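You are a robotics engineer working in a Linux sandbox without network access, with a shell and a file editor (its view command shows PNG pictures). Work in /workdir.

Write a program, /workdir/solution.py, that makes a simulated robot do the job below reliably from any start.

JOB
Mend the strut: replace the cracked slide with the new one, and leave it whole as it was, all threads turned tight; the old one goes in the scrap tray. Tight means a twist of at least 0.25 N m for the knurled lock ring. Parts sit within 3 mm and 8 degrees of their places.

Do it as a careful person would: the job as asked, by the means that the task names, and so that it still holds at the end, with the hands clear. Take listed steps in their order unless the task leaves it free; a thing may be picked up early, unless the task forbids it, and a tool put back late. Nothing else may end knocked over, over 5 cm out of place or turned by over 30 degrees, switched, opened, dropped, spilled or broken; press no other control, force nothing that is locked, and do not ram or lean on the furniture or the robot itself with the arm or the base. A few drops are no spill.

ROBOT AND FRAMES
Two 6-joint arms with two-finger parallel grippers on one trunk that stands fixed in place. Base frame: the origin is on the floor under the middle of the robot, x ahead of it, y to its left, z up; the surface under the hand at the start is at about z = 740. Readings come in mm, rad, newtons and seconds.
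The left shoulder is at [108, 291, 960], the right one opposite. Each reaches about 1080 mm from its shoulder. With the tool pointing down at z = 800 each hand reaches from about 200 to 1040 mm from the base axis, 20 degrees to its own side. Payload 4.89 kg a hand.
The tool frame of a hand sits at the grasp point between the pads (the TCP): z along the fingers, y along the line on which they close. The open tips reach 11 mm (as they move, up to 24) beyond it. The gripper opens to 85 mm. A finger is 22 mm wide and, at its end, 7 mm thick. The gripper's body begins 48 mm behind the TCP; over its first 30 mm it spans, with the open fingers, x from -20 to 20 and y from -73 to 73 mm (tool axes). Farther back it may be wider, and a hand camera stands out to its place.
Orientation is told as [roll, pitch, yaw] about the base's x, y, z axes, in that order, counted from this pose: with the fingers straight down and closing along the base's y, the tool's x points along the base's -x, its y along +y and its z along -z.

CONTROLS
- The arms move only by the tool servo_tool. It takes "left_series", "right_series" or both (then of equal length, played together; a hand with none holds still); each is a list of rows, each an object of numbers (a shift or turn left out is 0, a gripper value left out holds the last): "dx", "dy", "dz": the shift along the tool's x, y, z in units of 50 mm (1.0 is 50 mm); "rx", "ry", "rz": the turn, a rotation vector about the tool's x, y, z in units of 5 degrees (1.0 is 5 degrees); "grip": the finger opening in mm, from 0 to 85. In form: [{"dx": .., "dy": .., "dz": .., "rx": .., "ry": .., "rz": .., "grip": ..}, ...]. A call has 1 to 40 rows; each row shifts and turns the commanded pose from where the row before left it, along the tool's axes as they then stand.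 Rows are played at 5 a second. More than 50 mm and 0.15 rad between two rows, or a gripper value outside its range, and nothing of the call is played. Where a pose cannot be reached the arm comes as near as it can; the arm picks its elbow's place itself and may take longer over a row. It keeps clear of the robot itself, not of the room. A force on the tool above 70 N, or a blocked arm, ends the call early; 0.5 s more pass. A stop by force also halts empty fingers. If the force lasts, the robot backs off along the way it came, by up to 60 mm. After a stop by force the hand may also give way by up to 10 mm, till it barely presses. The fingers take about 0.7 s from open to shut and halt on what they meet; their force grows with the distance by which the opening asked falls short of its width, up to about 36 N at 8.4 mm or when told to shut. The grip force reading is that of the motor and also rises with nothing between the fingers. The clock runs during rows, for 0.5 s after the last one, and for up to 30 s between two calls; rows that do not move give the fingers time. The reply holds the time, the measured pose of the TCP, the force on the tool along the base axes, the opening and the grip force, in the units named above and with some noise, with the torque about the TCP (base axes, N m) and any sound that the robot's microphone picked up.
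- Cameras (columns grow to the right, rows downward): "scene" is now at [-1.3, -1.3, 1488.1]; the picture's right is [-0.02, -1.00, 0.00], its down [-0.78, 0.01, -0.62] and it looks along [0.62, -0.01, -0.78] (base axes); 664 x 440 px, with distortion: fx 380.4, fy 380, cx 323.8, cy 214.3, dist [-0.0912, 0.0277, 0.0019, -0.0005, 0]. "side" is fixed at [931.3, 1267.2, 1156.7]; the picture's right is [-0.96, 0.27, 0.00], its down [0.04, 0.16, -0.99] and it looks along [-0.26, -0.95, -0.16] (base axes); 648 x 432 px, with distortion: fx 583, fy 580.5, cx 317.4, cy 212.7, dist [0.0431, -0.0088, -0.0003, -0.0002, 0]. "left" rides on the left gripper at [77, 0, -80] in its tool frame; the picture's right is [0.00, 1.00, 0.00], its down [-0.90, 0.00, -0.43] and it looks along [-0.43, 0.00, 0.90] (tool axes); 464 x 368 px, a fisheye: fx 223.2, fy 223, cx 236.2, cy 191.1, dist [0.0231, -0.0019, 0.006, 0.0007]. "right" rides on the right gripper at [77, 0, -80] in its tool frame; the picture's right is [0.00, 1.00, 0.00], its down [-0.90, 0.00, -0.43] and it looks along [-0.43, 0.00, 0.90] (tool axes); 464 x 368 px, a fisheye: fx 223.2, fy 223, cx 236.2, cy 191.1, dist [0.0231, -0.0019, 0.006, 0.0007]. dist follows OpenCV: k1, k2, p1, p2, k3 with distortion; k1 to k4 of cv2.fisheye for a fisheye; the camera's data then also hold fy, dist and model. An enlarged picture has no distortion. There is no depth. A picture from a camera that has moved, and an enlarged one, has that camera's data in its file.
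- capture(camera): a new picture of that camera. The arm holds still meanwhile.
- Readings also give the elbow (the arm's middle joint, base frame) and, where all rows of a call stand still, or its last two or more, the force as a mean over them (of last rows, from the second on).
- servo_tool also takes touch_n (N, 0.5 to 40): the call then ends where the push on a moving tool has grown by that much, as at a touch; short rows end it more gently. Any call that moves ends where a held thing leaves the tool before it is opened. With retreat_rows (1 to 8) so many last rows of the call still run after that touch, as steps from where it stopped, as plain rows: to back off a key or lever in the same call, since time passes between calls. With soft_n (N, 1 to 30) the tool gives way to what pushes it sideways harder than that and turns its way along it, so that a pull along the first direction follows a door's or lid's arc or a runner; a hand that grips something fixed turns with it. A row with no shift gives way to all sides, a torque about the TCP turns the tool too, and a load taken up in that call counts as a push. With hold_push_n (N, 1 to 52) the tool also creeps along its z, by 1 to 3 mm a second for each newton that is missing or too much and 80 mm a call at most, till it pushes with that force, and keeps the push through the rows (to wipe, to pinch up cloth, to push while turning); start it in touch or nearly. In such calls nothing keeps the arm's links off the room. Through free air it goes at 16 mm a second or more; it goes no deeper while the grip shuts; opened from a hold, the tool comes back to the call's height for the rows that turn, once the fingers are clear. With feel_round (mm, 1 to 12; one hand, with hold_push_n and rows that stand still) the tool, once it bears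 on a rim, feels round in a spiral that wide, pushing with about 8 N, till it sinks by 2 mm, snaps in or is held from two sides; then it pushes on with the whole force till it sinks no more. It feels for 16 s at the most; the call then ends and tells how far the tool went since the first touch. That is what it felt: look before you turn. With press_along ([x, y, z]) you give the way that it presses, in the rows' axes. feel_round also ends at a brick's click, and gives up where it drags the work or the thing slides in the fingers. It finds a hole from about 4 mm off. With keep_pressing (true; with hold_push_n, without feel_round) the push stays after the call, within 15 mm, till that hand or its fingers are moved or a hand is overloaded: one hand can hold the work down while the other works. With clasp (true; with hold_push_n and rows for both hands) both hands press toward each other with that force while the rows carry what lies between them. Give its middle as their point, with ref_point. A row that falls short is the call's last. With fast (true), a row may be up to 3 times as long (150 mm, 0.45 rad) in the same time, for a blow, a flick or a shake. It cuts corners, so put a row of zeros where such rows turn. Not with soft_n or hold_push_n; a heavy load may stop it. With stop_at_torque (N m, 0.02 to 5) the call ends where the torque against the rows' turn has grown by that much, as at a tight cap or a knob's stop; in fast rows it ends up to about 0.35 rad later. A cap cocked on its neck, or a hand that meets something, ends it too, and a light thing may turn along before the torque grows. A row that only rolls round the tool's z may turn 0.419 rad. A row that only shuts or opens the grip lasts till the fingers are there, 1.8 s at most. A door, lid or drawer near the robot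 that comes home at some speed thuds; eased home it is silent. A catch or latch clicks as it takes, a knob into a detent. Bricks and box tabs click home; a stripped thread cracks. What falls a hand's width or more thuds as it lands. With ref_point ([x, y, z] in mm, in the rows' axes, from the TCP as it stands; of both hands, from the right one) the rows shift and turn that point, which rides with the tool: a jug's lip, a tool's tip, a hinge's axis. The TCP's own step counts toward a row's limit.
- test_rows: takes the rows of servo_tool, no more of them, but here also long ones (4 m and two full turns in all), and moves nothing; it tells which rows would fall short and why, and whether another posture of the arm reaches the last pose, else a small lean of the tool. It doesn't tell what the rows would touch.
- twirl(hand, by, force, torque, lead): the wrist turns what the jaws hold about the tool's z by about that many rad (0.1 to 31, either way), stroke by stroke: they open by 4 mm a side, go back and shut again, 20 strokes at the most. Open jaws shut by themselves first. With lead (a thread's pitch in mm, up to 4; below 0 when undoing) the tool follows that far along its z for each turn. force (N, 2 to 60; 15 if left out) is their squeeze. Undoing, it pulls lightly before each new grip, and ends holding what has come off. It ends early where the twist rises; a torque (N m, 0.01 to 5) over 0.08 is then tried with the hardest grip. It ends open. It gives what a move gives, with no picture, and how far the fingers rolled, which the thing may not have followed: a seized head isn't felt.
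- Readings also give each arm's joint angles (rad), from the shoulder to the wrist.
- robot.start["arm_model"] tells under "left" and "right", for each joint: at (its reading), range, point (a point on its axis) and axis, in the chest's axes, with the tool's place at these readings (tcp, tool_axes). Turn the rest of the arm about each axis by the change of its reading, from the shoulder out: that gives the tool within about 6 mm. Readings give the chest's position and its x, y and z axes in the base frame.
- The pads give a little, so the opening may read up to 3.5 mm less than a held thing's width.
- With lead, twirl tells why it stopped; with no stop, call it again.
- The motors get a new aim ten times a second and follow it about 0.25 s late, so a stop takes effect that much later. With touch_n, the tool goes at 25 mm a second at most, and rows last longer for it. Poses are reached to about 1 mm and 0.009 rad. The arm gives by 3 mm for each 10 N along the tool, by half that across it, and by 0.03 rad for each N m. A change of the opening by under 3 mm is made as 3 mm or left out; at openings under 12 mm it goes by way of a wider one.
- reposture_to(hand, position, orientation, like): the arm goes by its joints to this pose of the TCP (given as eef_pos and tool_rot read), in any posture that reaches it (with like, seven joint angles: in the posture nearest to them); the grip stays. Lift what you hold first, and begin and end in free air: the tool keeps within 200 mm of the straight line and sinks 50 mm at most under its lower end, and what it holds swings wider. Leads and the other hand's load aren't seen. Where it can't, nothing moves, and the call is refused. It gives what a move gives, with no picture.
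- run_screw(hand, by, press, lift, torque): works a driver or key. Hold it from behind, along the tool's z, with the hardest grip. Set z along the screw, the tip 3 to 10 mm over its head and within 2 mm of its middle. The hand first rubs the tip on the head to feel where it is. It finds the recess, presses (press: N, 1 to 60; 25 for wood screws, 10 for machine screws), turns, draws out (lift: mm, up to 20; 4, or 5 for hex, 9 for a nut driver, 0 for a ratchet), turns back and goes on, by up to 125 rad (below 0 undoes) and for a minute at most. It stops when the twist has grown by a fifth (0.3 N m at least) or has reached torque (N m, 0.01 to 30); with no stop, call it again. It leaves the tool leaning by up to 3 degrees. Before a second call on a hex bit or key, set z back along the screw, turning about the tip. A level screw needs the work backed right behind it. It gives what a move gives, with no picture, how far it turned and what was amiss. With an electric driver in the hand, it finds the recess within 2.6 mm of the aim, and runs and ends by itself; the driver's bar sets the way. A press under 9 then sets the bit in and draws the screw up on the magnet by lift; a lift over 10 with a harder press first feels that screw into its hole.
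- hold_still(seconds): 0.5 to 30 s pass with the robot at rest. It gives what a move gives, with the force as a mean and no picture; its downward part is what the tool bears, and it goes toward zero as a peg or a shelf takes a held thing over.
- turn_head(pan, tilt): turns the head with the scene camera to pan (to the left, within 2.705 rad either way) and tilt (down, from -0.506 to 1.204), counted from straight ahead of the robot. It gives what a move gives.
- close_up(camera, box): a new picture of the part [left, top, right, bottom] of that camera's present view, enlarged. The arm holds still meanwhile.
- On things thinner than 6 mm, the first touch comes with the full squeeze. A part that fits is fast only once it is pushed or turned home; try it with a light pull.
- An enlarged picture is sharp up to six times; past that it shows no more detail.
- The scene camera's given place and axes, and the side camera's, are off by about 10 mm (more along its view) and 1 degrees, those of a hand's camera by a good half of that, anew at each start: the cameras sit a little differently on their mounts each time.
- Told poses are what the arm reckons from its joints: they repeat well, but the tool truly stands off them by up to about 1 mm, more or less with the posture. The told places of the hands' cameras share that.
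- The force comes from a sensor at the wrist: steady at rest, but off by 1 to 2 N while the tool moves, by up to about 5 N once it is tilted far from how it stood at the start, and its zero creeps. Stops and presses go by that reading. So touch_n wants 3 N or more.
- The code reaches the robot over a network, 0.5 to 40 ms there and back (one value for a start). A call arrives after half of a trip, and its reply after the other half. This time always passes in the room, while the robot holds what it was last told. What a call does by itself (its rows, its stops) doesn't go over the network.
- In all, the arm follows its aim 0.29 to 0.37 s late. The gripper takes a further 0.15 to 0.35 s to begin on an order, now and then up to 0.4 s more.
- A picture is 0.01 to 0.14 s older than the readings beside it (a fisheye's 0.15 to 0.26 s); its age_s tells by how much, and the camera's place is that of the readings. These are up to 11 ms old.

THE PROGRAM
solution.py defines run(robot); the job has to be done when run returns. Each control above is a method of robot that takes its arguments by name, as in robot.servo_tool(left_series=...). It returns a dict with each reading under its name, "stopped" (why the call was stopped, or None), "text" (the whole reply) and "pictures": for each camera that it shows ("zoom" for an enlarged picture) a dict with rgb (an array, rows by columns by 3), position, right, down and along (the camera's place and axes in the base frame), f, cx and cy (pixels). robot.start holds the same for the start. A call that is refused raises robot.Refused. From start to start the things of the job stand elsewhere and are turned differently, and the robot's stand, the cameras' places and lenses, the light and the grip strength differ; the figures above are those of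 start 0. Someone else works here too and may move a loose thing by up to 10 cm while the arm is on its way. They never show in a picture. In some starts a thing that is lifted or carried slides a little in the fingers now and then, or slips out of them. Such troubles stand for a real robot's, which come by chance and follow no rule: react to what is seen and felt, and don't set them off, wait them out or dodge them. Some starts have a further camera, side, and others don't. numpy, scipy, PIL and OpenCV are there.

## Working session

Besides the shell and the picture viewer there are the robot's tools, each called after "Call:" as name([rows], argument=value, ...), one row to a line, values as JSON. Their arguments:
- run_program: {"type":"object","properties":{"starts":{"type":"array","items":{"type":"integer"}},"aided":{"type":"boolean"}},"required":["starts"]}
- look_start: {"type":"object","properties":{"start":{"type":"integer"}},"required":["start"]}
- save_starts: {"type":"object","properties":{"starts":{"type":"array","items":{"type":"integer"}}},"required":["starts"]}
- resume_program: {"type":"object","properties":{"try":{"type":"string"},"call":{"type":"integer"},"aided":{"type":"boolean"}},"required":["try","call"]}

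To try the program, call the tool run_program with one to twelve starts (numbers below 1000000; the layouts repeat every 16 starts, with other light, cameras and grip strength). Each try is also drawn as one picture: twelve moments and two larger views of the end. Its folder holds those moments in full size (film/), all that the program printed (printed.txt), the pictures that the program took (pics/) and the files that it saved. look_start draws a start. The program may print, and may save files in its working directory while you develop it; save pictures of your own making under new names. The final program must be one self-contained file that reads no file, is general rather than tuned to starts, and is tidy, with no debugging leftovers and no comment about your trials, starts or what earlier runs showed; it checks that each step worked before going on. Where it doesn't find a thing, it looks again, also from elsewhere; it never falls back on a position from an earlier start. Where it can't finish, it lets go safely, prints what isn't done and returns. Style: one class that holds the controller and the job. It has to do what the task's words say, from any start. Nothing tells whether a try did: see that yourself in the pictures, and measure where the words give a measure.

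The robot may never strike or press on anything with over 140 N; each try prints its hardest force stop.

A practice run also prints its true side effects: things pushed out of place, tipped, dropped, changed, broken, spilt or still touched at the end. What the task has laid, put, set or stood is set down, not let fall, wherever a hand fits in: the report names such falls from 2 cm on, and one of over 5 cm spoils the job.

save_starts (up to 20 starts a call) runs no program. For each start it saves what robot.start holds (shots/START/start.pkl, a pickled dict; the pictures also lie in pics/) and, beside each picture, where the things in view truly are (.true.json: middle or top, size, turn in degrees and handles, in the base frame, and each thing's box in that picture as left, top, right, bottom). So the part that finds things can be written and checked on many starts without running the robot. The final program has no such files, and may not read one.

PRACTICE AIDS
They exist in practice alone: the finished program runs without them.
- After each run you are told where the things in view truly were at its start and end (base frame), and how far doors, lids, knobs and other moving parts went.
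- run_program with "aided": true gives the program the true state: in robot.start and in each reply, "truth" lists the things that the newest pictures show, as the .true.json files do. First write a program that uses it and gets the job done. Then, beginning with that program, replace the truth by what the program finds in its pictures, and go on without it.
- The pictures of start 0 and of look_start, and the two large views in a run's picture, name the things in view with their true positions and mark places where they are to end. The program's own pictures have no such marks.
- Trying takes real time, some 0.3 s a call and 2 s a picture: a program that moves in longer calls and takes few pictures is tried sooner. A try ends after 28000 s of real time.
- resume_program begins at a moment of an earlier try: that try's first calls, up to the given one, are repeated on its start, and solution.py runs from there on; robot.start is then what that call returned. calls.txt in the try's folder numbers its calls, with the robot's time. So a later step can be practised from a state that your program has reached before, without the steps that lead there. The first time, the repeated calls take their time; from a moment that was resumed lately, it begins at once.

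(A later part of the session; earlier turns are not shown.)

```bash
cd /workdir; cat src/g_job* src/h_run*
```

```text
    # ------------------------------------------------------------ the ring's thread

    def stroke_range(self):
        """The yaws between which the hand can turn over the post, the clockwise end first."""
        def free(yaw):
            return self.clear(self.over_ring(yaw), 50, 2, ["ring", "collar"])

        yaws = np.degrees(np.arctan2(*(self.at(0, 0, 0) - self.shoulder())[1::-1])) + np.arange(-130, 131, 10)
        runs = [list(run) for usable, run in groupby(yaws, free) if usable]
        longest = max(runs, key=len, default=[])
        if len(longest) < 4:
            raise RuntimeError("the hand has no room to turn the ring")
        return longest[0], longest[-1]

    def over_ring(self, yaw, rise=0):
        return frame(self.at(0, 0, 147 + rise), yaw) @ DOWN

    def regrip_ring(self, yaw, rise=0):
        """Lets go of the ring and takes it again at that yaw."""
        self.held = None
        self.grip(50)
        self.spin(self.over_ring(yaw, rise), 0.4)
        self.force_zero = self.read("ft_force")
        self.grip(0)
        if abs(self.width() - 38) > 4:
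            raise RuntimeError("the fingers have missed the ring")

    def unscrew(self):
        """Turns the ring until it comes off its thread at a light pull."""
        low, high = self.stroke_range()
        rise, lead = self.poses["ring"][2, 3] - self.seat("ring")[2, 3], PITCH * (high - low) / 360
        rise = rise * (rise > 2)
        for _ in range(int(8 * 360 / (high - low))):
            self.regrip_ring(low)
            gain = min(lead, max(THREAD - rise, 0))
            self.spin(self.over_ring(high, gain), 0.3)
            rise += gain
            if gain < lead:
                if self.ease(self.eased_off(self.over_ring(high, gain + 10), UP), 11, 1.5) < 4:
                    self.held, self.held_width = "ring", self.width()
                    self.hold = inv(self.over_ring(0, gain)) @ frame(self.at(*SEATS["ring"]) + rise * UP)
                    self.feed(14 * UP, (12, 20), 5, 3)
                    self.spin(self.over_ring(np.clip(self.heading(), low, high), gain + 24), 0.3)
                    self.poses["ring"] = self.tool() @ self.hold
                    return
                self.go(self.over_ring(high, gain))
        raise RuntimeError("the ring does not come off its thread")

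    def tighten(self):
        """Runs the ring down its thread and turns it tight."""
        low, high = self.stroke_range()
        rise, lead = self.poses["ring"][2, 3] - self.seat("ring")[2, 3], PITCH * (high - low) / 360
        self.grip(50)
        self.travel(self.over_ring(high, HOVER))
        self.go(self.over_ring(high, rise), 10)
        for stroke in range(int(8 * 360 / (high - low))):
            self.regrip_ring(high, rise)
            rise = max(rise - lead, 0)
            self.go(self.over_ring(high, rise - 0.5), rest=0)
            if self.spin(self.over_ring(low, rise - 0.5), 0.25 if rise > 1.5 else 0.12, stop_at_torque=0.12):
                if self.twist_home((low + high) / 2 + 7 * (stroke % 4)):
                    self.release()
                    self.poses["ring"] = self.seat("ring")
                    self.fast.add("ring")
                    return
        raise RuntimeError("the ring does not get tight")

    def twist_home(self, yaw):
        """Turns the ring on with the hardest grip. Returns whether the twist rose to what makes it tight."""
        self.regrip_ring(yaw)
        self.reading = self.robot.twirl(hand=self.hand, by=0.6, force=60, torque=TIGHT, lead=PITCH)
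        self.use(self.hand)
        return "rose to the torque" in str(self.reading["stopped"])

    # ------------------------------------------------------------ taking apart

    def draw_off(self, name):
        """Draws the held part clear of the strut."""
        self.fast.discard(name)
        self.doubted.discard(name)
        if name == "ring" and self.poses[name][2, 3] < self.seat(name)[2, 3] + THREAD + 3:
            self.unscrew()
        if name == "cap":
            self.shift(12 * UP, 2, rest=1)
        clear = {"pin": (0, 32, 0), "tube": (0, 0, 40)}.get(name, (0, 0, POST_TOP + 18 - SEATS[name][2]))
        by = apply(self.seat(name), clear) - (self.tool() @ self.hold)[:3, 3]
        way = self.strut[:3, 1] if name == "pin" else UP
        if by @ way > 3 and not self.feed(way * (by @ way), (12, 20, 30, 40), 5, 3):
            raise RuntimeError(f"the {name} is stuck")
        self.check_grip()

    def fetch(self, name, *goals):
        """Takes the part from wherever it is, in a grasp that also suits the goals."""
        if name not in self.poses:
            self.hunt(name, self.at(0, 0, 0))
        for _ in range(8):
            grasp = self.grasp_for(name, self.poses[name], *goals) if self.poses[name][2, 2] > 0.9 else None
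            if grasp is None:
                self.rearrange(name)
            elif self.take(name, grasp):
                return
        raise RuntimeError(f"the {name} can't be brought into a good grasp")

    def remove(self, name):
        if self.on_strut(name) or name not in self.poses or norm(self.middle(name)[:2] - self.at(60, 0, 0)[:2]) < 60:
            self.fetch(name)
            self.park()

    def sight_tray(self):
        """Measures the tray from above; where it isn't seen, looks along the whole mat."""
        spots = [self.poses["tray"][:3, 3]] if "tray" in self.poses else []
        for spot in [*spots, *[self.at(u, 30, 0) for u in (-250, 100, 400)]]:
            view = self.look_at(spot, 330, self.heading() - 90) or self.look_at(spot, 330, self.heading())
            if view and self.find_furniture("tray", [view]):
                return
        raise RuntimeError("the scrap tray can't be found")

    def in_tray(self, name):
        return {name, "tray"} <= set(self.poses) and all(abs(apply(inv(self.poses["tray"]), self.middle(name))) < [60, 45, 32])

    def scrap(self, name):
        """Sets the old slide down in the scrap tray."""
        self.sight_tray()
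        if not self.in_tray(name):
            self.fetch(name)
            lying = resting(name, PARTS[name].rests[0])
            self.set_down([frame(apply(self.poses["tray"], (x, 0, 4)), self.heading() + yaw) @ lying
                           for x in (0, -15, 15) for yaw in around(30)])
            self.sight_tray()
            self.review([name])
        if not self.in_tray(name):
            raise RuntimeError("the old slide is not in the tray")

    # ------------------------------------------------------------ putting together

    def require_clear(self, name, pose):
        if not self.approachable(name, pose @ inv(self.hold), self.width()):
            raise RuntimeError(f"the {name} has slid too far in the fingers")

    def slip_on(self, name):
        """Slips the held part over the post and down to its seat."""
        seat = frame(UP * UNFAST.get(name, 0)) @ self.seat(name)
        over = frame(UP * (self.at(0, 0, POST_TOP) - seat[:3, 3])[2]) @ seat
        for _ in range(3):
            self.bring(frame(20 * UP) @ over)
            self.require_clear(name, seat)
            self.go(frame(5 * UP) @ over @ inv(self.hold), 5, rest=1)
            if self.feed(-15 * UP, (7, 7) if name == "new slide" else (8, 13, 18), 1.5, 3):
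                home = (seat @ inv(self.hold))[2, 3]
                if self.feed(UP * min(home + 6 - self.aim[2, 3], -1), (6, 8, 8, 10), 5, 3):
                    self.feed(UP * (home - 4 - self.aim[2, 3]), (3, 5, 8), 1, 6)
                    return self.release()
            self.poses[name] = over @ frame((0, 0, 10))
            self.draw_off(name)
        raise RuntimeError(f"the {name} does not go down the post")

    def press_cap(self):
        """Presses on the cap with the shut fingertips, ever harder till it snaps home."""
        top = self.seat("cap") @ frame((0, 0, 54 + finger_reach(0)))
        tools = [top @ frame(yaw=yaw) @ DOWN for yaw in around(30)]
        tool = next((tool for tool in tools if self.clear(tool, 0, 2, ["cap"])), tools[0])
        self.travel(frame(30 * UP) @ tool)
        self.grip(0)
        self.force_zero = self.read("ft_force")
        self.ease(tool, 4, 2)
        for force in (15, 22, 30, 40, 51):
            if "cap" not in self.fast and self.tool()[2, 3] > tool[2, 3] - 6:
                self.play([], rest=5, hold_push_n=force)
        self.shift(UP * (tool[2, 3] + 40 - self.aim[2, 3]), 5)
        self.grip(44)

    def sight_fork(self, views, play):
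        """The slide's pose as it shows in the same picture as the part that has to go into its fork."""
        pose = frame(self.at(*SEATS["new slide"]), yaw_of(self.poses["new slide"]) if play else self.heading())
        pose[:2, 3] = self.poses["new slide"][:2, 3]
        guesses = [pose @ frame(yaw=yaw) for yaw in range(-play, play + 1, 2)]
        score, seen = self.match("new slide", views, guesses, plane_grid((0, 0, 0), 1, 1).reshape(-1, 3), (0, 0, 0), None,
                                 [0.3, 0.5, 0.2, 0.002, 0.002, 0.02 if play else 0.002], 0.7)
        self.poses["new slide"] = seen if score > FOUND else pose
        return self.poses["new slide"]

    def hook_tongue(self, error):
        """Brings a corner of the tongue into the slot and against one cheek, so that the slide swings along with it."""
        fork = self.poses["new slide"]
        side = -1 if (inv(self.strut) @ fork)[1, 0] > 0.05 else 1
        views = self.bring(entry(fork, -8, -5 * side, SKEW * side))
        self.require_clear("tube", self.seat("tube"))
        fork = self.sight_fork(views, 12)
        outside, inside = (entry(fork, depth, side * (0.6 * depth + error), SKEW * side) @ inv(self.hold) for depth in (-4, 2.5))
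        self.go(outside, 2)
        if self.ease(inside, 4, 0.7) < 2:
            self.poses["new slide"] = fork = fork @ frame(yaw=side * (4 + 1.3 * error))
            self.go(entry(fork, 4) @ inv(self.hold), 2, turn=0.03, rest=1)
            if self.ease(entry(fork, 26) @ inv(self.hold), 4, 1.5) < 4:
                return True
        self.go(entry(fork, -8) @ inv(self.hold), 3, turn=0.05, rest=1)
        return False

    def lay_tube(self):
        """Slides the tube's tongue into the fork from its open end, and then lowers the tube into the cradle."""
        for error in (0, 0, 1, -1, 0, 2, -2):
            if self.hook_tongue(error):
                seat = frame(self.poses["new slide"][:3, 3], self.heading()) @ frame((30, 0, 16))
                short = seat @ frame((-1, 0, 0))
                self.go(frame(14 * UP) @ short @ inv(self.hold), 1, turn=0.015, rest=1)
                self.poses["new slide"] = seat @ frame((-30, 0, -16))
                height = self.lower(short)
                if height < 8:
                    self.go(frame((height + 0.5) * UP) @ seat @ inv(self.hold), 1, rest=1)
                    return self.release()
                self.shift(30 * UP, 4, rest=1)
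        raise RuntimeError("the tube does not go into the fork")

    def push_pin(self):
        """Pushes the pin through the fork and the tongue, up to its flange."""
        for u, z, yaw in ((0, 0, 0), (0, 0, 0), (0, 0.9, -1.5), (0, -0.9, 1.5), (0.9, 0, -1.5), (-0.9, 0, 1.5)):
            views = self.bring(self.seat("pin") @ frame((0, 32, 0)))
            self.require_clear("pin", self.seat("pin"))
            hole = self.sight_fork(views, 0) @ frame((30 + u, 0, 16 + z), yaw)
            goal, way = hole @ frame((0, -2.5, 0)) @ inv(self.hold), -hole[:3, 1]
            self.go(frame(-29 * way) @ goal, 3)
            if self.feed(29 * way, (7, 10, 10, 10), 1.5, 3.5):
                return self.release()
            self.go(frame(-34 * way) @ goal, 4, rest=1)
        self.doubted.add("tube")
        raise RuntimeError("the pin does not go through its holes")

    def inspect(self, name):
        """Looks at a part that has just been let go."""
        views = [self.close_look(name)]
        self.travel(self.beside(self.aim))
        views.append(self.close_look(name))
        if not self.sight(name, views):
            self.hunt(name, self.middle(name))

    def sits_right(self, name, rise=0):
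        if name not in self.poses or name in self.doubted:
            return False
        offset = inv(self.seat(name)) @ self.poses[name]
        axis = {"pin": 1, "spacer": 2, "ring": 2}.get(name, 0)
        turn = angle_between(offset[:3, axis], np.eye(3)[axis])
        turn = min(turn, 180 - turn) if name == "cap" else turn
        return norm(offset[:3, 3] - rise * UP) < 2.6 and turn < {"pin": 6, "tube": 2}.get(name, 4)

    def install(self, name):
        """Puts the part in its place on the strut, makes it fast and checks that it sits right."""
        rises = [0] if name in self.fast else np.arange(UNFAST.get(name, 0) + 1)
        if not any(self.sits_right(name, rise) for rise in rises):
            self.fetch(name, *self.fitting_poses(name))
            if name == "tube":
                self.lay_tube()
            elif name == "pin":
                self.push_pin()
            else:
                self.slip_on(name)
            self.inspect(name)
        if name in UNFAST and name not in self.fast and any(self.sits_right(name, rise) for rise in rises):
            if name == "ring":
                self.tighten()
            else:
                self.press_cap()
            self.inspect(name)
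        if not self.done(name):
            raise RuntimeError(f"the {name} does not sit right")

    def done(self, name):
        if name == "old slide":
            return self.in_tray(name)
        return self.sits_right(name) and (name in self.fast or name not in UNFAST)

    # ------------------------------------------------------------ the job

    def recover(self):
        """After a step has failed: leaves the hand empty and above the work, and finds what it held."""
        name, self.held = self.held, None
        self.play([], grip=0 if name else None)
        if name and self.width() > self.held_width - 5:
            self.held, self.poses[name] = name, self.tool() @ self.hold
            if self.on_strut(name):
                self.draw_off(name)
            return self.park()
        place = self.tool()[:3, 3]
        self.grip(min(max(self.width() + GAPE, 40), 85))
        self.shift(np.clip(self.at(0, 0, 230)[2] - place[2], 0, HOVER) * UP, 15)
        if name:
            self.hunt(name, place)

    def next_step(self):
        """The next (action, part), by how things are known to stand; None once all is done."""
        wrong = self.left_undone()
        if not wrong:
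            return None
        name = wrong[0]
        if name == "old slide" and name in self.poses and not self.on_strut(name):
            return self.scrap, name
        over = STACK[1:] if "slide" in name else STACK[STACK.index(name) + 1:]
        over = [other for other in over if self.on_strut(other)]
        if over:
            return self.remove, over[-1]
        return self.scrap if name == "old slide" else self.install, name

    def attempt(self, action, name):
        """Does a step, and recovers from what goes wrong in it."""
        for step in (lambda: action(name), self.recover, self.recover, self.let_go):
            try:
                return step()
            except (RuntimeError, self.robot.Refused) as trouble:
                print(f"{name}: {trouble}")
        raise RuntimeError(f"no way to go on with the {name}")

    def review(self, names):
        """Measures once more the parts that later steps may have shifted."""
        for name in names:
            if not self.sight(name, self.close_views(self.middle(name), PARTS[name].size + 20)):
                self.hunt(name, self.middle(name))

    def work(self):
        self.find_strut()
        if not self.found_loose("new slide", self.survey(), self.at(300, 0, 0), []):
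            self.hunt("new slide", self.at(300, 0, 0))
        self.mend()

    def mend(self):
        """Works step by step until all is done, and still is so at a last look."""
        tries = Counter()
        while step := self.next_step():
            tries[step] += 1
            if tries[step] > 8:
                raise RuntimeError(f"too many tries with the {step[1]}")
            self.attempt(*step)
            if not self.next_step():
                self.review(("collar", "pin", "old slide"))

    def let_go(self):
        """Puts down by feel what the hand may still hold, on a free spot if it gets there, and lifts the hand clear."""
        name = self.held
        if name:
            spots = islice(self.free_spots(name, PARTS[name].rests[0]), 20)
            routes = (self.route(frame(45 * UP) @ placing(name, spot, self.hold, self.width())) for spot in spots)
            poses = next(filter(None, routes), [])
            self.held = None
            self.poses.pop(name, None)
            self.play(poses)
            self.force_zero = self.read("ft_force")
            self.ease(frame(UP * (BENCH - self.aim[2, 3])) @ self.aim, 4, 2)
        self.release()

    def left_undone(self):
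        return [name for name in ["old slide", *MENDED] if self.strut is None or not self.done(name)]


def run(robot):
    mender = Mender(robot)
    try:
        mender.work()
        print("The strut is mended, and the old slide is in the scrap tray.")
    except Exception as trouble:
        print(f"Stopped: {trouble}. Not in place: {', '.join(mender.left_undone())}.")
        mender.let_go()
```

```bash
cd /workdir; cat src/f_parts.py
```

```text
    # ------------------------------------------------------------ finding parts

    def middle(self, name):
        return apply(self.poses[name], PARTS[name].middle)

    def on_post(self, name):
        offset = apply(inv(self.strut), self.poses[name][:3, 3])
        return name not in ("tube", "pin") and norm(offset[:2]) < 4 and offset[2] > 45

    def on_strut(self, name):
        return name in self.poses and (self.on_post(name) or norm((self.poses[name] - self.seat(name))[:3, 3]) < 24)

    def match(self, name, views, guesses, shifts, anchor, axes, spread, slack=1.5):
        """The best (score, pose) of a part near the shifted guesses. spread counts along the axes, at the anchor."""
        body, others = SHAPES[name], self.things(name)
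        colour = None if name == "tube" else PARTS[name].colour
        if self.held not in (None, name):
            others.append((SHAPES[self.held], self.tool() @ self.hold))
        rough, fine = [], []
        for guess in guesses:
            scores = edge_scores(views, body, guess, others, shifts, slack, colour)
            rough.append((scores.max(), frame(shifts[scores.argmax()]) @ guess))
        for _, pose in sorted(rough, key=lambda item: -item[0])[:3]:
            pivot = (frame(yaw=yaw_of(pose)) if axes is None else axes).copy()
            pivot[:3, 3] = apply(pose, anchor)
            pose, _ = refine(views, body, pose, others, spread, pivot, slack)
            fine.append((edge_scores(views, body, pose, others, STILL, 0.4, colour)[0], pose))
        return best(fine)

    def match_on_post(self, name, views, pose, yaws, rises):
        """The best (score, pose) of a part on the post: so much higher than the pose, or right on its seat."""
        spread = np.array([0.3, 0.3, 2, 0.004, 0.004, 0 if name in ROUND else 0.1])
        guesses = [pose @ frame(yaw=yaw) for yaw in ([0] if name in ROUND else yaws)]
        score, pose = self.match(name, views, guesses, np.outer(rises, UP), (0, 0, 0), None, spread, 1)
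        rise = (pose - self.seat(name))[2, 3]
        if abs(rise) < 3.5:
            seated = self.match(name, views, [frame(-rise * UP) @ pose], STILL, (0, 0, 0), None, spread * [1, 1, 0.1, 1, 1, 1], 1)
            return best([seated, (score - 0.08, pose)])
        return score, pose

    def match_seated(self, name, views):
        """The (score, pose) of the tube or the pin within the play that it has in its place."""
        guesses = [self.seat(name), self.seat(name) @ SAG][:1 + (name == "pin")]
        return self.match(name, views, guesses, STILL, (0, 0, 0), None, [0.6, 0.6, 0.4, 0.02, 0.005, 0.01], 1)

    def match_loose(self, name, views, pose, yaws, reach, tilt=0.015):
        middle = PARTS[name].middle
        guesses = [turned(pose, apply(pose, middle), UP, yaw) for yaw in ([0] if name in ROUND and pose[2, 2] > 0.9 else yaws)]
        shifts = plane_grid((0, 0, 0), reach, max(1.5, reach / 10)).reshape(-1, 3)
        spread = [3, 3, 40 * tilt, tilt, tilt, 0 if len(guesses) == 1 and name in ROUND else 0.1]
        score, pose = self.match(name, views, guesses, shifts, middle, None, spread, max(1.5, reach / 12))
        raised = pose[2, 3] > self.strut[2, 3] + 40
        if name != "tube" or raised and score > SURE:
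            return score, pose
        guesses = [pose @ frame(roll=roll) for roll in range(-90, 90, 8)]
        guesses = [guess if guess[2, 2] > 0 else guess @ frame(roll=180) for guess in guesses]
        shifts = box((-1.5, 0, 1.5), np.arange(-20, 20.5), range(-8, 21, 2) if raised else [0]) @ frame(yaw=yaw_of(pose))[:3, :3].T
        return best([(score - 0.05, pose), self.match(name, views, guesses, shifts, (20, 0, 0), None,
                                                      [2, 2, 0.5 + raised, 0.1, 0.005 + 0.05 * raised, 0.03], 0.8)])

    def sight(self, name, views):
        """Measures a part where it is thought to be. Returns whether it was there, up to the last picture."""
        pose, step = self.poses[name], 400 / PARTS[name].size
        if self.on_post(name):
            pose = frame(self.at(0, 0, 0) * [1, 1, 0] + UP * pose[2, 3], yaw_of(pose))
            score, pose = self.match_on_post(name, views, pose, np.arange(-4, 5) * step, np.arange(-6, 6.5))
        else:
            score, pose = self.match_loose(name, views, pose, np.arange(-3, 4) * step, 12)
            if self.on_strut(name):
                score, pose = best([self.match_seated(name, views), (score - 0.06, pose)])
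        last = edge_scores(views[-1:], SHAPES[name], pose, self.things(name), STILL, 0.4)[0]
        there = score > FOUND and last > 0.6 * score
        if there:
            self.poses[name] = pose
        return there

    def close_look(self, name):
        focus, size = close_range(name)
        return self.zoom(apply(self.poses[name], focus), size + 15)

    def close_views(self, point, size, turns=(0, -90, 90, 180)):
        """Two enlarged pictures of a place, from different sides."""
        views = []
        for turn in turns:
            view = self.look_at(point, 130 + 0.7 * size, self.heading() + turn, size) if len(views) < 2 else None
            views += [view] if view else []
        return views

    def hunt(self, name, near):
        """Finds a part that isn't where it was. One that looks the same when turned is taken to have turned the least."""
        before = self.poses.pop(name, self.seat(name))
        if not self.search(name, near):
            raise RuntimeError(f"the {name} can't be found")
        alike = [self.poses[name] @ frame(yaw=yaw) for yaw in range(0, 360, SYMMETRY.get(name, 360))]
        self.poses[name] = max(alike, key=lambda pose: pose[:3, 0] @ before[:3, 0])

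    def search(self, name, near):
        """Looks for a part on the strut, round a place, and then all over the mat. Returns whether it was found."""
        if norm((near - self.seat(name)[:3, 3])[:2]) < 60 and self.found_seated(name):
            return True
        tried = []
        for spots in ([near] * 2, [self.at(u, 30, 0) for u in (-200, -200, 100, 100, 400, 400)]):
            views = [self.look_at(np.r_[spot[:2], BENCH], 400, self.heading() - 90 * (k % 2)) for k, spot in enumerate(spots)]
            if self.found_loose(name, [view for view in views if view], near, tried):
                return True
        return self.found_seated(name)

    def found_seated(self, name):
        seat, part = self.seat(name), PARTS[name]
        if not all(self.on_strut(other) for other in self.below(name)):
            return False
        views = self.close_views(apply(seat, part.middle) + 10 * UP, part.size + 40)
        if name in ("tube", "pin"):
            score, pose = best(self.match_loose(name, views, frame(rise * UP) @ seat, [0], 20, 0.05) for rise in (0, 8, 16))
            score, pose = best([self.match_seated(name, views), (score - 0.06, pose)])
        else:
            score, pose = self.match_on_post(name, views, seat, range(0, 360, 6), np.arange(-2, 30))
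        if score > FOUND:
            self.poses[name] = pose
        return score > FOUND

    def blobs(self, name, views, near):
        """Poses of the patches on the bench that no known thing accounts for and that may be the part, the likeliest first."""
        part, grid = PARTS[name], apply(self.strut, plane_grid((0, 0, 10), MAP, CELL))
        known = [(UPRIGHTS, self.strut), *self.things("stand", "tray")]
        board = within(SHAPES["stand"], self.strut, grid, 6)
        ground = np.maximum(colour_at(views, "ground", grid, known), board * colour_at(views, "wood", grid, known))
        strange = cv2.morphologyEx((np.fmax.reduce(ground) < 0.5) * self.bench, cv2.MORPH_OPEN, np.ones((3, 3)))
        strange = cv2.morphologyEx(strange, cv2.MORPH_CLOSE, np.ones((7, 7)))
        colour, found = seen_mean(colour_at(views, part.colour, grid, known)), []
        for rim in cv2.findContours(strange, cv2.RETR_EXTERNAL, cv2.CHAIN_APPROX_NONE)[0]:
            (col, row), sides, angle = cv2.minAreaRect(rim)
            if CELL * min(sides) > 7 and 0.22 < CELL * max(sides) / part.size < 1.15:
                pose = frame(grid[round(row), round(col)] - 10 * UP, self.heading() - angle + 90 * (sides[0] > sides[1]))
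                share = colour[cv2.fillPoly(np.zeros_like(strange), [rim], 1) > 0].mean()
                found.append((min(share, 0.4) - norm((pose[:3, 3] - near)[:2]) / 1000, pose))
        return [pose for _, pose in sorted(found, key=lambda item: -item[0])]

    def found_loose(self, name, views, near, tried):
        """Takes a close look at what may be the part in the views. Returns whether it is among them."""
        matches = [(FOUND + 0.05, None)]
        for spot in self.blobs(name, views, near)[:4] if views else []:
            if best(matches)[0] < SURE and all(norm(spot[:3, 3] - other) > 25 for other in tried):
                tried.append(spot[:3, 3])
                matches.append(self.match_lying(name, self.close_views(spot[:3, 3] + 15 * UP, PARTS[name].size + 50), spot))
        _, pose = best(matches)
        if pose is not None:
            self.poses[name] = pose
        return pose is not None

    def match_lying(self, name, views, spot):
        """The best (score, pose) of a part that lies near the spot in any way."""
        part, spot = PARTS[name], frame(self.floor_at(spot[:3, 3]) * UP) @ spot
        yaws, reach = (np.arange(-8, 9, 2), 36) if name == "tube" else (np.arange(0, 180, 600 / part.size), 21)
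        matches = [self.match_loose(name, views, spot @ frame(yaw=yaw) @ resting(name, rest), yaws, reach, 0.04)
                   for rest in part.rests[:1 if name == "tube" else None] for yaw in (0, 180)]
        return max(matches, key=lambda match: match[0] + 0.04 * match[1][2, 2])

    def floor_at(self, point):
        """How high above the mat a thing rests there."""
        return max(SHAPES[name].solids[0].corners[:, 2].max() * within(SHAPES[name], self.poses[name], point)
                   for name in ("stand", "tray") if name in self.poses)

    def below(self, name):
        """The parts that have to be on the strut before this one."""
        slide = "old slide" if self.on_strut("old slide") else "new slide"
        return [] if "slide" in name else [slide, *STACK[1:STACK.index(name)]]

    def look_in_hand(self):
        """Measures how the part sits between the fingers. Returns the picture."""
        name, tool = self.held, self.tool()
        pose, anchor = tool @ self.hold, apply(inv(self.hold), (0, 0, 15))
        focus, size = close_range(name)
        views = [self.zoom(apply(pose, focus), size)]
        axes, rolls, spread = tool.copy(), [0], np.array([0.6, 0.4, 0.4, 0.004, 0.008, 0.006])
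        if name in LENGTHWISE:
            along = pose[:3, LENGTHWISE[name]]
            axes[:3, :3] = Rotation.align_vectors([along, tool[:3, 1]], np.eye(3)[:2])[0].as_matrix()
            anchor = anchor * np.eye(3)[LENGTHWISE[name]]
            rolls, spread[3:5] = range(-18, 19, 6), (0.06, 0.02)
        pinched = apply(pose, anchor)
        guesses = [turned(pose, pinched, axes[:3, 0], roll) for roll in rolls]
        kept, pose = self.match(name, views, guesses, STILL, anchor, axes, spread, 1)
        guesses = [turned(pose, pinched, tool[:3, 1], pitch) for pitch in range(-30, 31, 5)]
        shifts = box(np.arange(-18, 19, 1.5), [0], np.arange(-27, 22, 1.5)) @ tool[:3, :3].T
        slid, other = self.match(name, views, guesses, shifts, anchor, axes, np.maximum(spread, [3, 0, 3, 0, 0.1, 0]))
        if max(kept, slid) < FOUND:
            raise RuntimeError(f"the {name} is not seen where it should be in the hand")
        hold = inv(tool) @ (other if slid > kept + (0.04 if name == "tube" else 0.07) else pose)
        if name == "pin":
            hold = hold @ frame(pitch=np.degrees(untwist(inv(hold) @ self.hold)[4]))
        elif name != "tube":
            hold[1, 3] -= apply(hold, anchor)[1]
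        self.hold = hold
        return views

    # ------------------------------------------------------------ taking and setting down

    def approachable(self, name, tool, width):
        return (lowest(gripper(round(width)), tool) > self.strut[2, 3] + 0.3
                and all(self.clear(frame(rise * UP) @ tool, width + GAPE, 0.5, [name]) for rise in (0, 20, 40, HOVER)))

    def ranked(self, options, *poses):
        """The grasps that come from above at all these poses, those that suit them best first."""
        def cost(item):
            k, grasp = item
            return (k / len(options) + sum(np.hypot(lean / 40, slant / 10) for lean, slant in tilts[k])
                    + sum(grasp is other for other in self.blocked))

        tilts = [[(angle_between(tool[:3, 2], -UP), abs(angle_between(tool[:3, 1], UP) - 90))
                  for tool in (pose @ grasp.pose for pose in poses)] for grasp in options]
        usable = [(k, grasp) for k, grasp in enumerate(options) if all(lean < LEAN + 27 for lean, _ in tilts[k])]
        return [grasp for _, grasp in sorted(usable, key=cost)]

    def grasp_for(self, name, *poses):
        """A grasp for fitting the part that suits it at all these poses; or None."""
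        for grasp in self.ranked(PARTS[name].fitting, poses[-1]):
            if all(self.approachable(name, pose @ grasp.pose, grasp.width) for pose in poses):
                return grasp
        return None

    def fitting_poses(self, name):
        """The poses that decide in which grasp a part can be fitted."""
        before = [entry(self.seat("new slide"), -8, 0, skew) for skew in (SKEW, -SKEW) if name == "tube"]
        return [*before, self.seat(name)]

    def free_spots(self, name, rest):
        """Yields poses on the bare mat from which the part and all others can be taken again, the handiest first."""
        lying, spot = resting(name, rest), np.r_[PARTS[name].spot, 0]
        feet = dots(SHAPES[name], lying, 60)
        obstacles = [(body, pose, 16) for body, pose in self.things(name)]
        for other in set(MENDED) & set(self.poses) - {name}:
            grasp = None if self.on_strut(other) else self.grasp_for(other, self.poses[other], *self.fitting_poses(other))
            if grasp:
                obstacles.append((gripper(round(grasp.width + GAPE)), self.poses[other] @ grasp.pose, 8))
        options = product(plane_grid(spot, 440, 20).reshape(-1, 3), around(45))
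        for place, yaw in sorted(options, key=lambda o: norm(o[0] - spot) + abs(o[1]) / 2.5 + 2 * max(o[0][1] - 160, 0)):
            cells = (np.clip(apply(frame(place, yaw), feet)[:, :2], -MAP, MAP) / CELL + MAP / CELL).round().astype(int)
            if self.room[cells[:, 0], cells[:, 1]].min() >= 20:
                pose = self.strut @ frame(place, yaw) @ lying
                if (all(gap(dots(SHAPES[name], pose, 60), body, where) > margin for body, where, margin in obstacles)
                        and (rest != PARTS[name].rests[0] or self.grasp_for(name, pose))):
                    yield pose

    def take(self, name, grasp):
        """Takes the part and lifts it clear. Returns False if a last look shows that the grasp won't do."""
        part, planned = PARTS[name], self.poses[name]
        hover = frame(HOVER * UP) @ planned @ grasp.pose
        self.grip(min(grasp.width + GAPE, 85))
        self.travel(self.beside(hover))
        views = [self.close_look(name)]
        self.travel(hover)
        views.append(self.close_look(name))
        if not self.sight(name, views):
            self.hunt(name, apply(planned, part.middle))
        change = untwist(inv(planned) @ self.poses[name])
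        tool = self.poses[name] @ grasp.pose
        if norm(change[:3]) > 8 or norm(change[3:]) > 0.45 or not self.approachable(name, tool, grasp.width):
            return False
        self.force_zero = self.read("ft_force")
        self.go(frame(35 * UP) @ tool, 15, rest=0)
        if self.ease(tool, 6, 5) > 2:
            self.blocked.append(grasp)
            raise RuntimeError(f"something is in the way at the {name}")
        self.play([])
        self.hold = inv(self.tool()) @ self.poses[name]
        self.grip(0)
        if not -4 < self.width() - grasp.width < 2.5:
            raise RuntimeError(f"the fingers have missed the {name}")
        self.held, self.held_width = name, self.width()
        self.hold[1, 3] -= (self.hold @ grasp.pose)[1, 3]
        if self.on_strut(name):
            self.draw_off(name)
        else:
            self.shift(40 * UP, 10, rest=1)
        self.check_grip()
        return True

    def beside(self, tool):
        options = [frame(rise * UP) @ tool @ frame((0, y, 0)) for rise in (15, 60) for y in (-60, 60)]
        return next((pose for pose in options if self.clear(pose, self.width(), 12)), tool)

    def stage(self, tool):
        """Where a part that the hand holds over the post gets down to the mat by the shortest way; or None."""
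        height = lowest(SHAPES[self.held], tool @ self.hold) - self.strut[2, 3]
        for reach, bearing in product((65, 85, 105), BEARINGS) if height > 120 else ():
            aside = (self.strut @ frame(yaw=bearing))[:3, 0] * reach
            column = [frame(aside - drop * UP) @ tool for drop in np.linspace(height - 42, 0, 8)]
            if all(self.clear(pose, self.width(), 7, load=(SHAPES[self.held], self.hold)) for pose in column):
                return column[0]
        return None

    def bring(self, pose):
        """Carries the held part to a pose, keeping it low, and measures how it sits in the hand. Returns that picture."""
        goal = pose @ inv(self.hold)
        stages = [self.stage(self.aim), self.stage(goal)] if norm((goal - self.aim)[:2, 3]) > 80 else []
        for stop in [*[stage for stage in stages if stage is not None], goal]:
            self.travel(stop)
            self.check_grip()
        views = self.look_in_hand()
        self.force_zero = self.read("ft_force")
        return views

    def lower(self, pose, force=3):
        """Lowers the held part till it rests. Returns how far above the pose that is."""
        tool = pose @ inv(self.hold)
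        if self.ease(frame(6 * UP) @ tool, 2 * force, 5) < 2:
            self.ease(frame(-4 * UP) @ tool, force, 1)
        return self.tool()[2, 3] - tool[2, 3]

    def release(self):
        """Lets go of the part and draws back. The tube first comes to rest between the barely opened fingers."""
        if self.held:
            self.poses[self.held] = self.tool() @ self.hold
        name, self.held, width = self.held, None, self.width()
        if name == "tube":
            self.play([], grip=width + 4, rest=5)
        self.grip(min(width + GAPE, 85))
        self.shift(HOVER * UP, 15)

    def set_down(self, goals):
        """Sets the held part down at the first of the poses that suits the hand and proves to be free."""
        name, taken = self.held, []

        def tool_for(goal):
            tool = placing(name, goal, self.hold, self.width())
            return tool if self.approachable(name, tool, self.width()) else None

        for goal in goals:
            if len(taken) == 4:
                break
            for slack in (3, 8):
                if any(norm((goal - other)[:3, 3]) < 50 for other in taken) or tool_for(goal) is None:
                    break
                self.bring(frame(35 * UP) @ tool_for(goal) @ self.hold)
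                tool = tool_for(goal)
                if tool is not None:
                    self.go(frame(30 * UP) @ tool, 10, rest=1)
                    if self.lower(tool @ self.hold) < slack:
                        self.release()
                        if name != "tube":
                            self.poses[name] = goal
                        return
                    self.go(frame(40 * UP) @ tool, 10)
            else:
                taken.append(goal)
        raise RuntimeError(f"there is no place to set the {name} down")

    def park(self):
        self.set_down(self.free_spots(self.held, PARTS[self.held].rests[0]))

    def stroke(self, name, tips, by):
        """Presses the shut fingertips on a part, at the first of the poses with room, and draws them along.

        Returns False if there is no room for that.
        """
        swept = np.vstack([dots(SHAPES[name], frame(by * share + 2 * UP) @ self.poses[name]) for share in (0.5, 1)])
        if any(gap(swept, *thing) < 0 for thing in self.things(name)):
            return False
        for tool in (tip @ DOWN @ frame((0, 0, -finger_reach(0))) for tip in tips):
            if all(self.clear(frame(shift) @ tool, 0, 1.5, [name]) for shift in (0 * UP, 30 * UP, by / 2, by)):
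                press = {"hold_push_n": 6, "press_along": (-tool[2, :3]).tolist()}
                self.grip(0)
                self.travel(frame(20 * UP) @ tool)
                self.force_zero = self.read("ft_force")
                self.ease(frame(-8 * UP) @ tool, 3, 1.5)
                self.play([], rest=3, **press)
                self.shift(by, 1.2, **press)
                self.shift(30 * UP, 3)
                self.grip(50)
                return True
        return False

    def roll_tube(self, way):
        """Rolls the tube a little to its left (1) or right (-1). Returns False if there is no room."""
        pose = self.poses["tube"]
        across = frame(yaw=yaw_of(pose))[:3, 1] * 13 * way
        tips = [frame(apply(pose, (x, 0, 0)) + radius * UP - across / 3, yaw_of(pose) + yaw)
                for x, radius in ((70, 11), (33, 13.8), (110, 11)) for yaw in (90, -90, 0, 180)]
        if not self.stroke("tube", tips, across):
            return False
        self.poses["tube"] = frame(across / 2) @ pose @ frame(roll=-30 * way)
        self.review(["tube"])
        return True

    def drag(self, name):
        """Draws a standing part by its bore to where the fingers get at it, or at least nearer. Returns False if it can't."""
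        pose = self.poses[name]
        top = apply(pose, SHAPES[name].solids[0].corners[:, 2].max() * UP)
        outward = np.degrees(np.arctan2(*(top - self.shoulder())[1::-1]))
        tips = [frame(top, outward + yaw, -lean) for lean in range(24, 60, 8) for yaw in sorted(range(-60, 61, 10), key=abs)]
        ways = [frame(yaw=outward + turn)[:3, 0] * -far for far in (60, 25) for turn in (0, 25, -25, 50, -50, 75, -75)]
        for by in sorted(ways, key=lambda by: not any(self.loose_grasps(name, frame(by) @ pose))):
            if self.stroke(name, tips, by):
                self.poses[name] = frame(by) @ pose
                self.review([name])
                return True
        return False

    def loose_grasps(self, name, pose, *later):
        """Yields the grasps in which the fingers get at a part, those that also suit the later poses first."""
        for grasp in self.ranked(PARTS[name].loose, pose, *later):
            tool = pose @ grasp.pose
            if (self.approachable(name, tool, grasp.width)
                    and gap(dots(SHAPES[name], pose), gripper(round(grasp.width + GAPE)), tool) > 2):
                yield grasp

    def move(self, name):
        """Takes a part in any grasp and sets it down on a free spot, the right way up or nearer to that.

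        Returns False if the fingers can't get at it.
        """
        part, pose = PARTS[name], self.poses[name]
        present = np.argmax([resting(name, rest)[2, :3] @ pose[2, :3] for rest in part.rests])
        for rest in part.rests[:present + 1]:
            spots = list(islice(self.free_spots(name, rest), 80))
            for grasp in self.loose_grasps(name, pose, *[resting(name, rest)] * (name != "tube")):
                if any(self.approachable(name, placing(name, spot, inv(grasp.pose), grasp.width), grasp.width) for spot in spots):
                    if self.take(name, grasp):
                        self.set_down(spots)
                    return True
        return False

    def rearrange(self, name):
        """Does something about a part that lies awkwardly: rolls it, moves it or a neighbour, or drags it."""
        pose = self.poses[name]
        rolls = name == "tube" and self.middle(name)[2] < self.strut[2, 3] + 17
        if rolls and abs(pose[2, 1]) > 0.4 and self.roll_tube(np.sign(pose[2, 1] * pose[2, 2])) or self.move(name):
            return
        if rolls and (self.roll_tube(1) or self.roll_tube(-1)):
            return
        gaps = {other: gap(dots(SHAPES[name], pose), SHAPES[other], self.poses[other])
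                for other in PARTS if other in self.poses and other != name and not self.on_strut(other)}
        if any(self.move(other) for other in sorted(gaps, key=gaps.get) if gaps[other] < 30):
            return
        if name in (*LENGTHWISE, "cap") or self.on_strut(name) or abs(pose[2, 2]) < 0.9 or not self.drag(name):
            raise RuntimeError(f"the {name} lies where the fingers can't take it")
```

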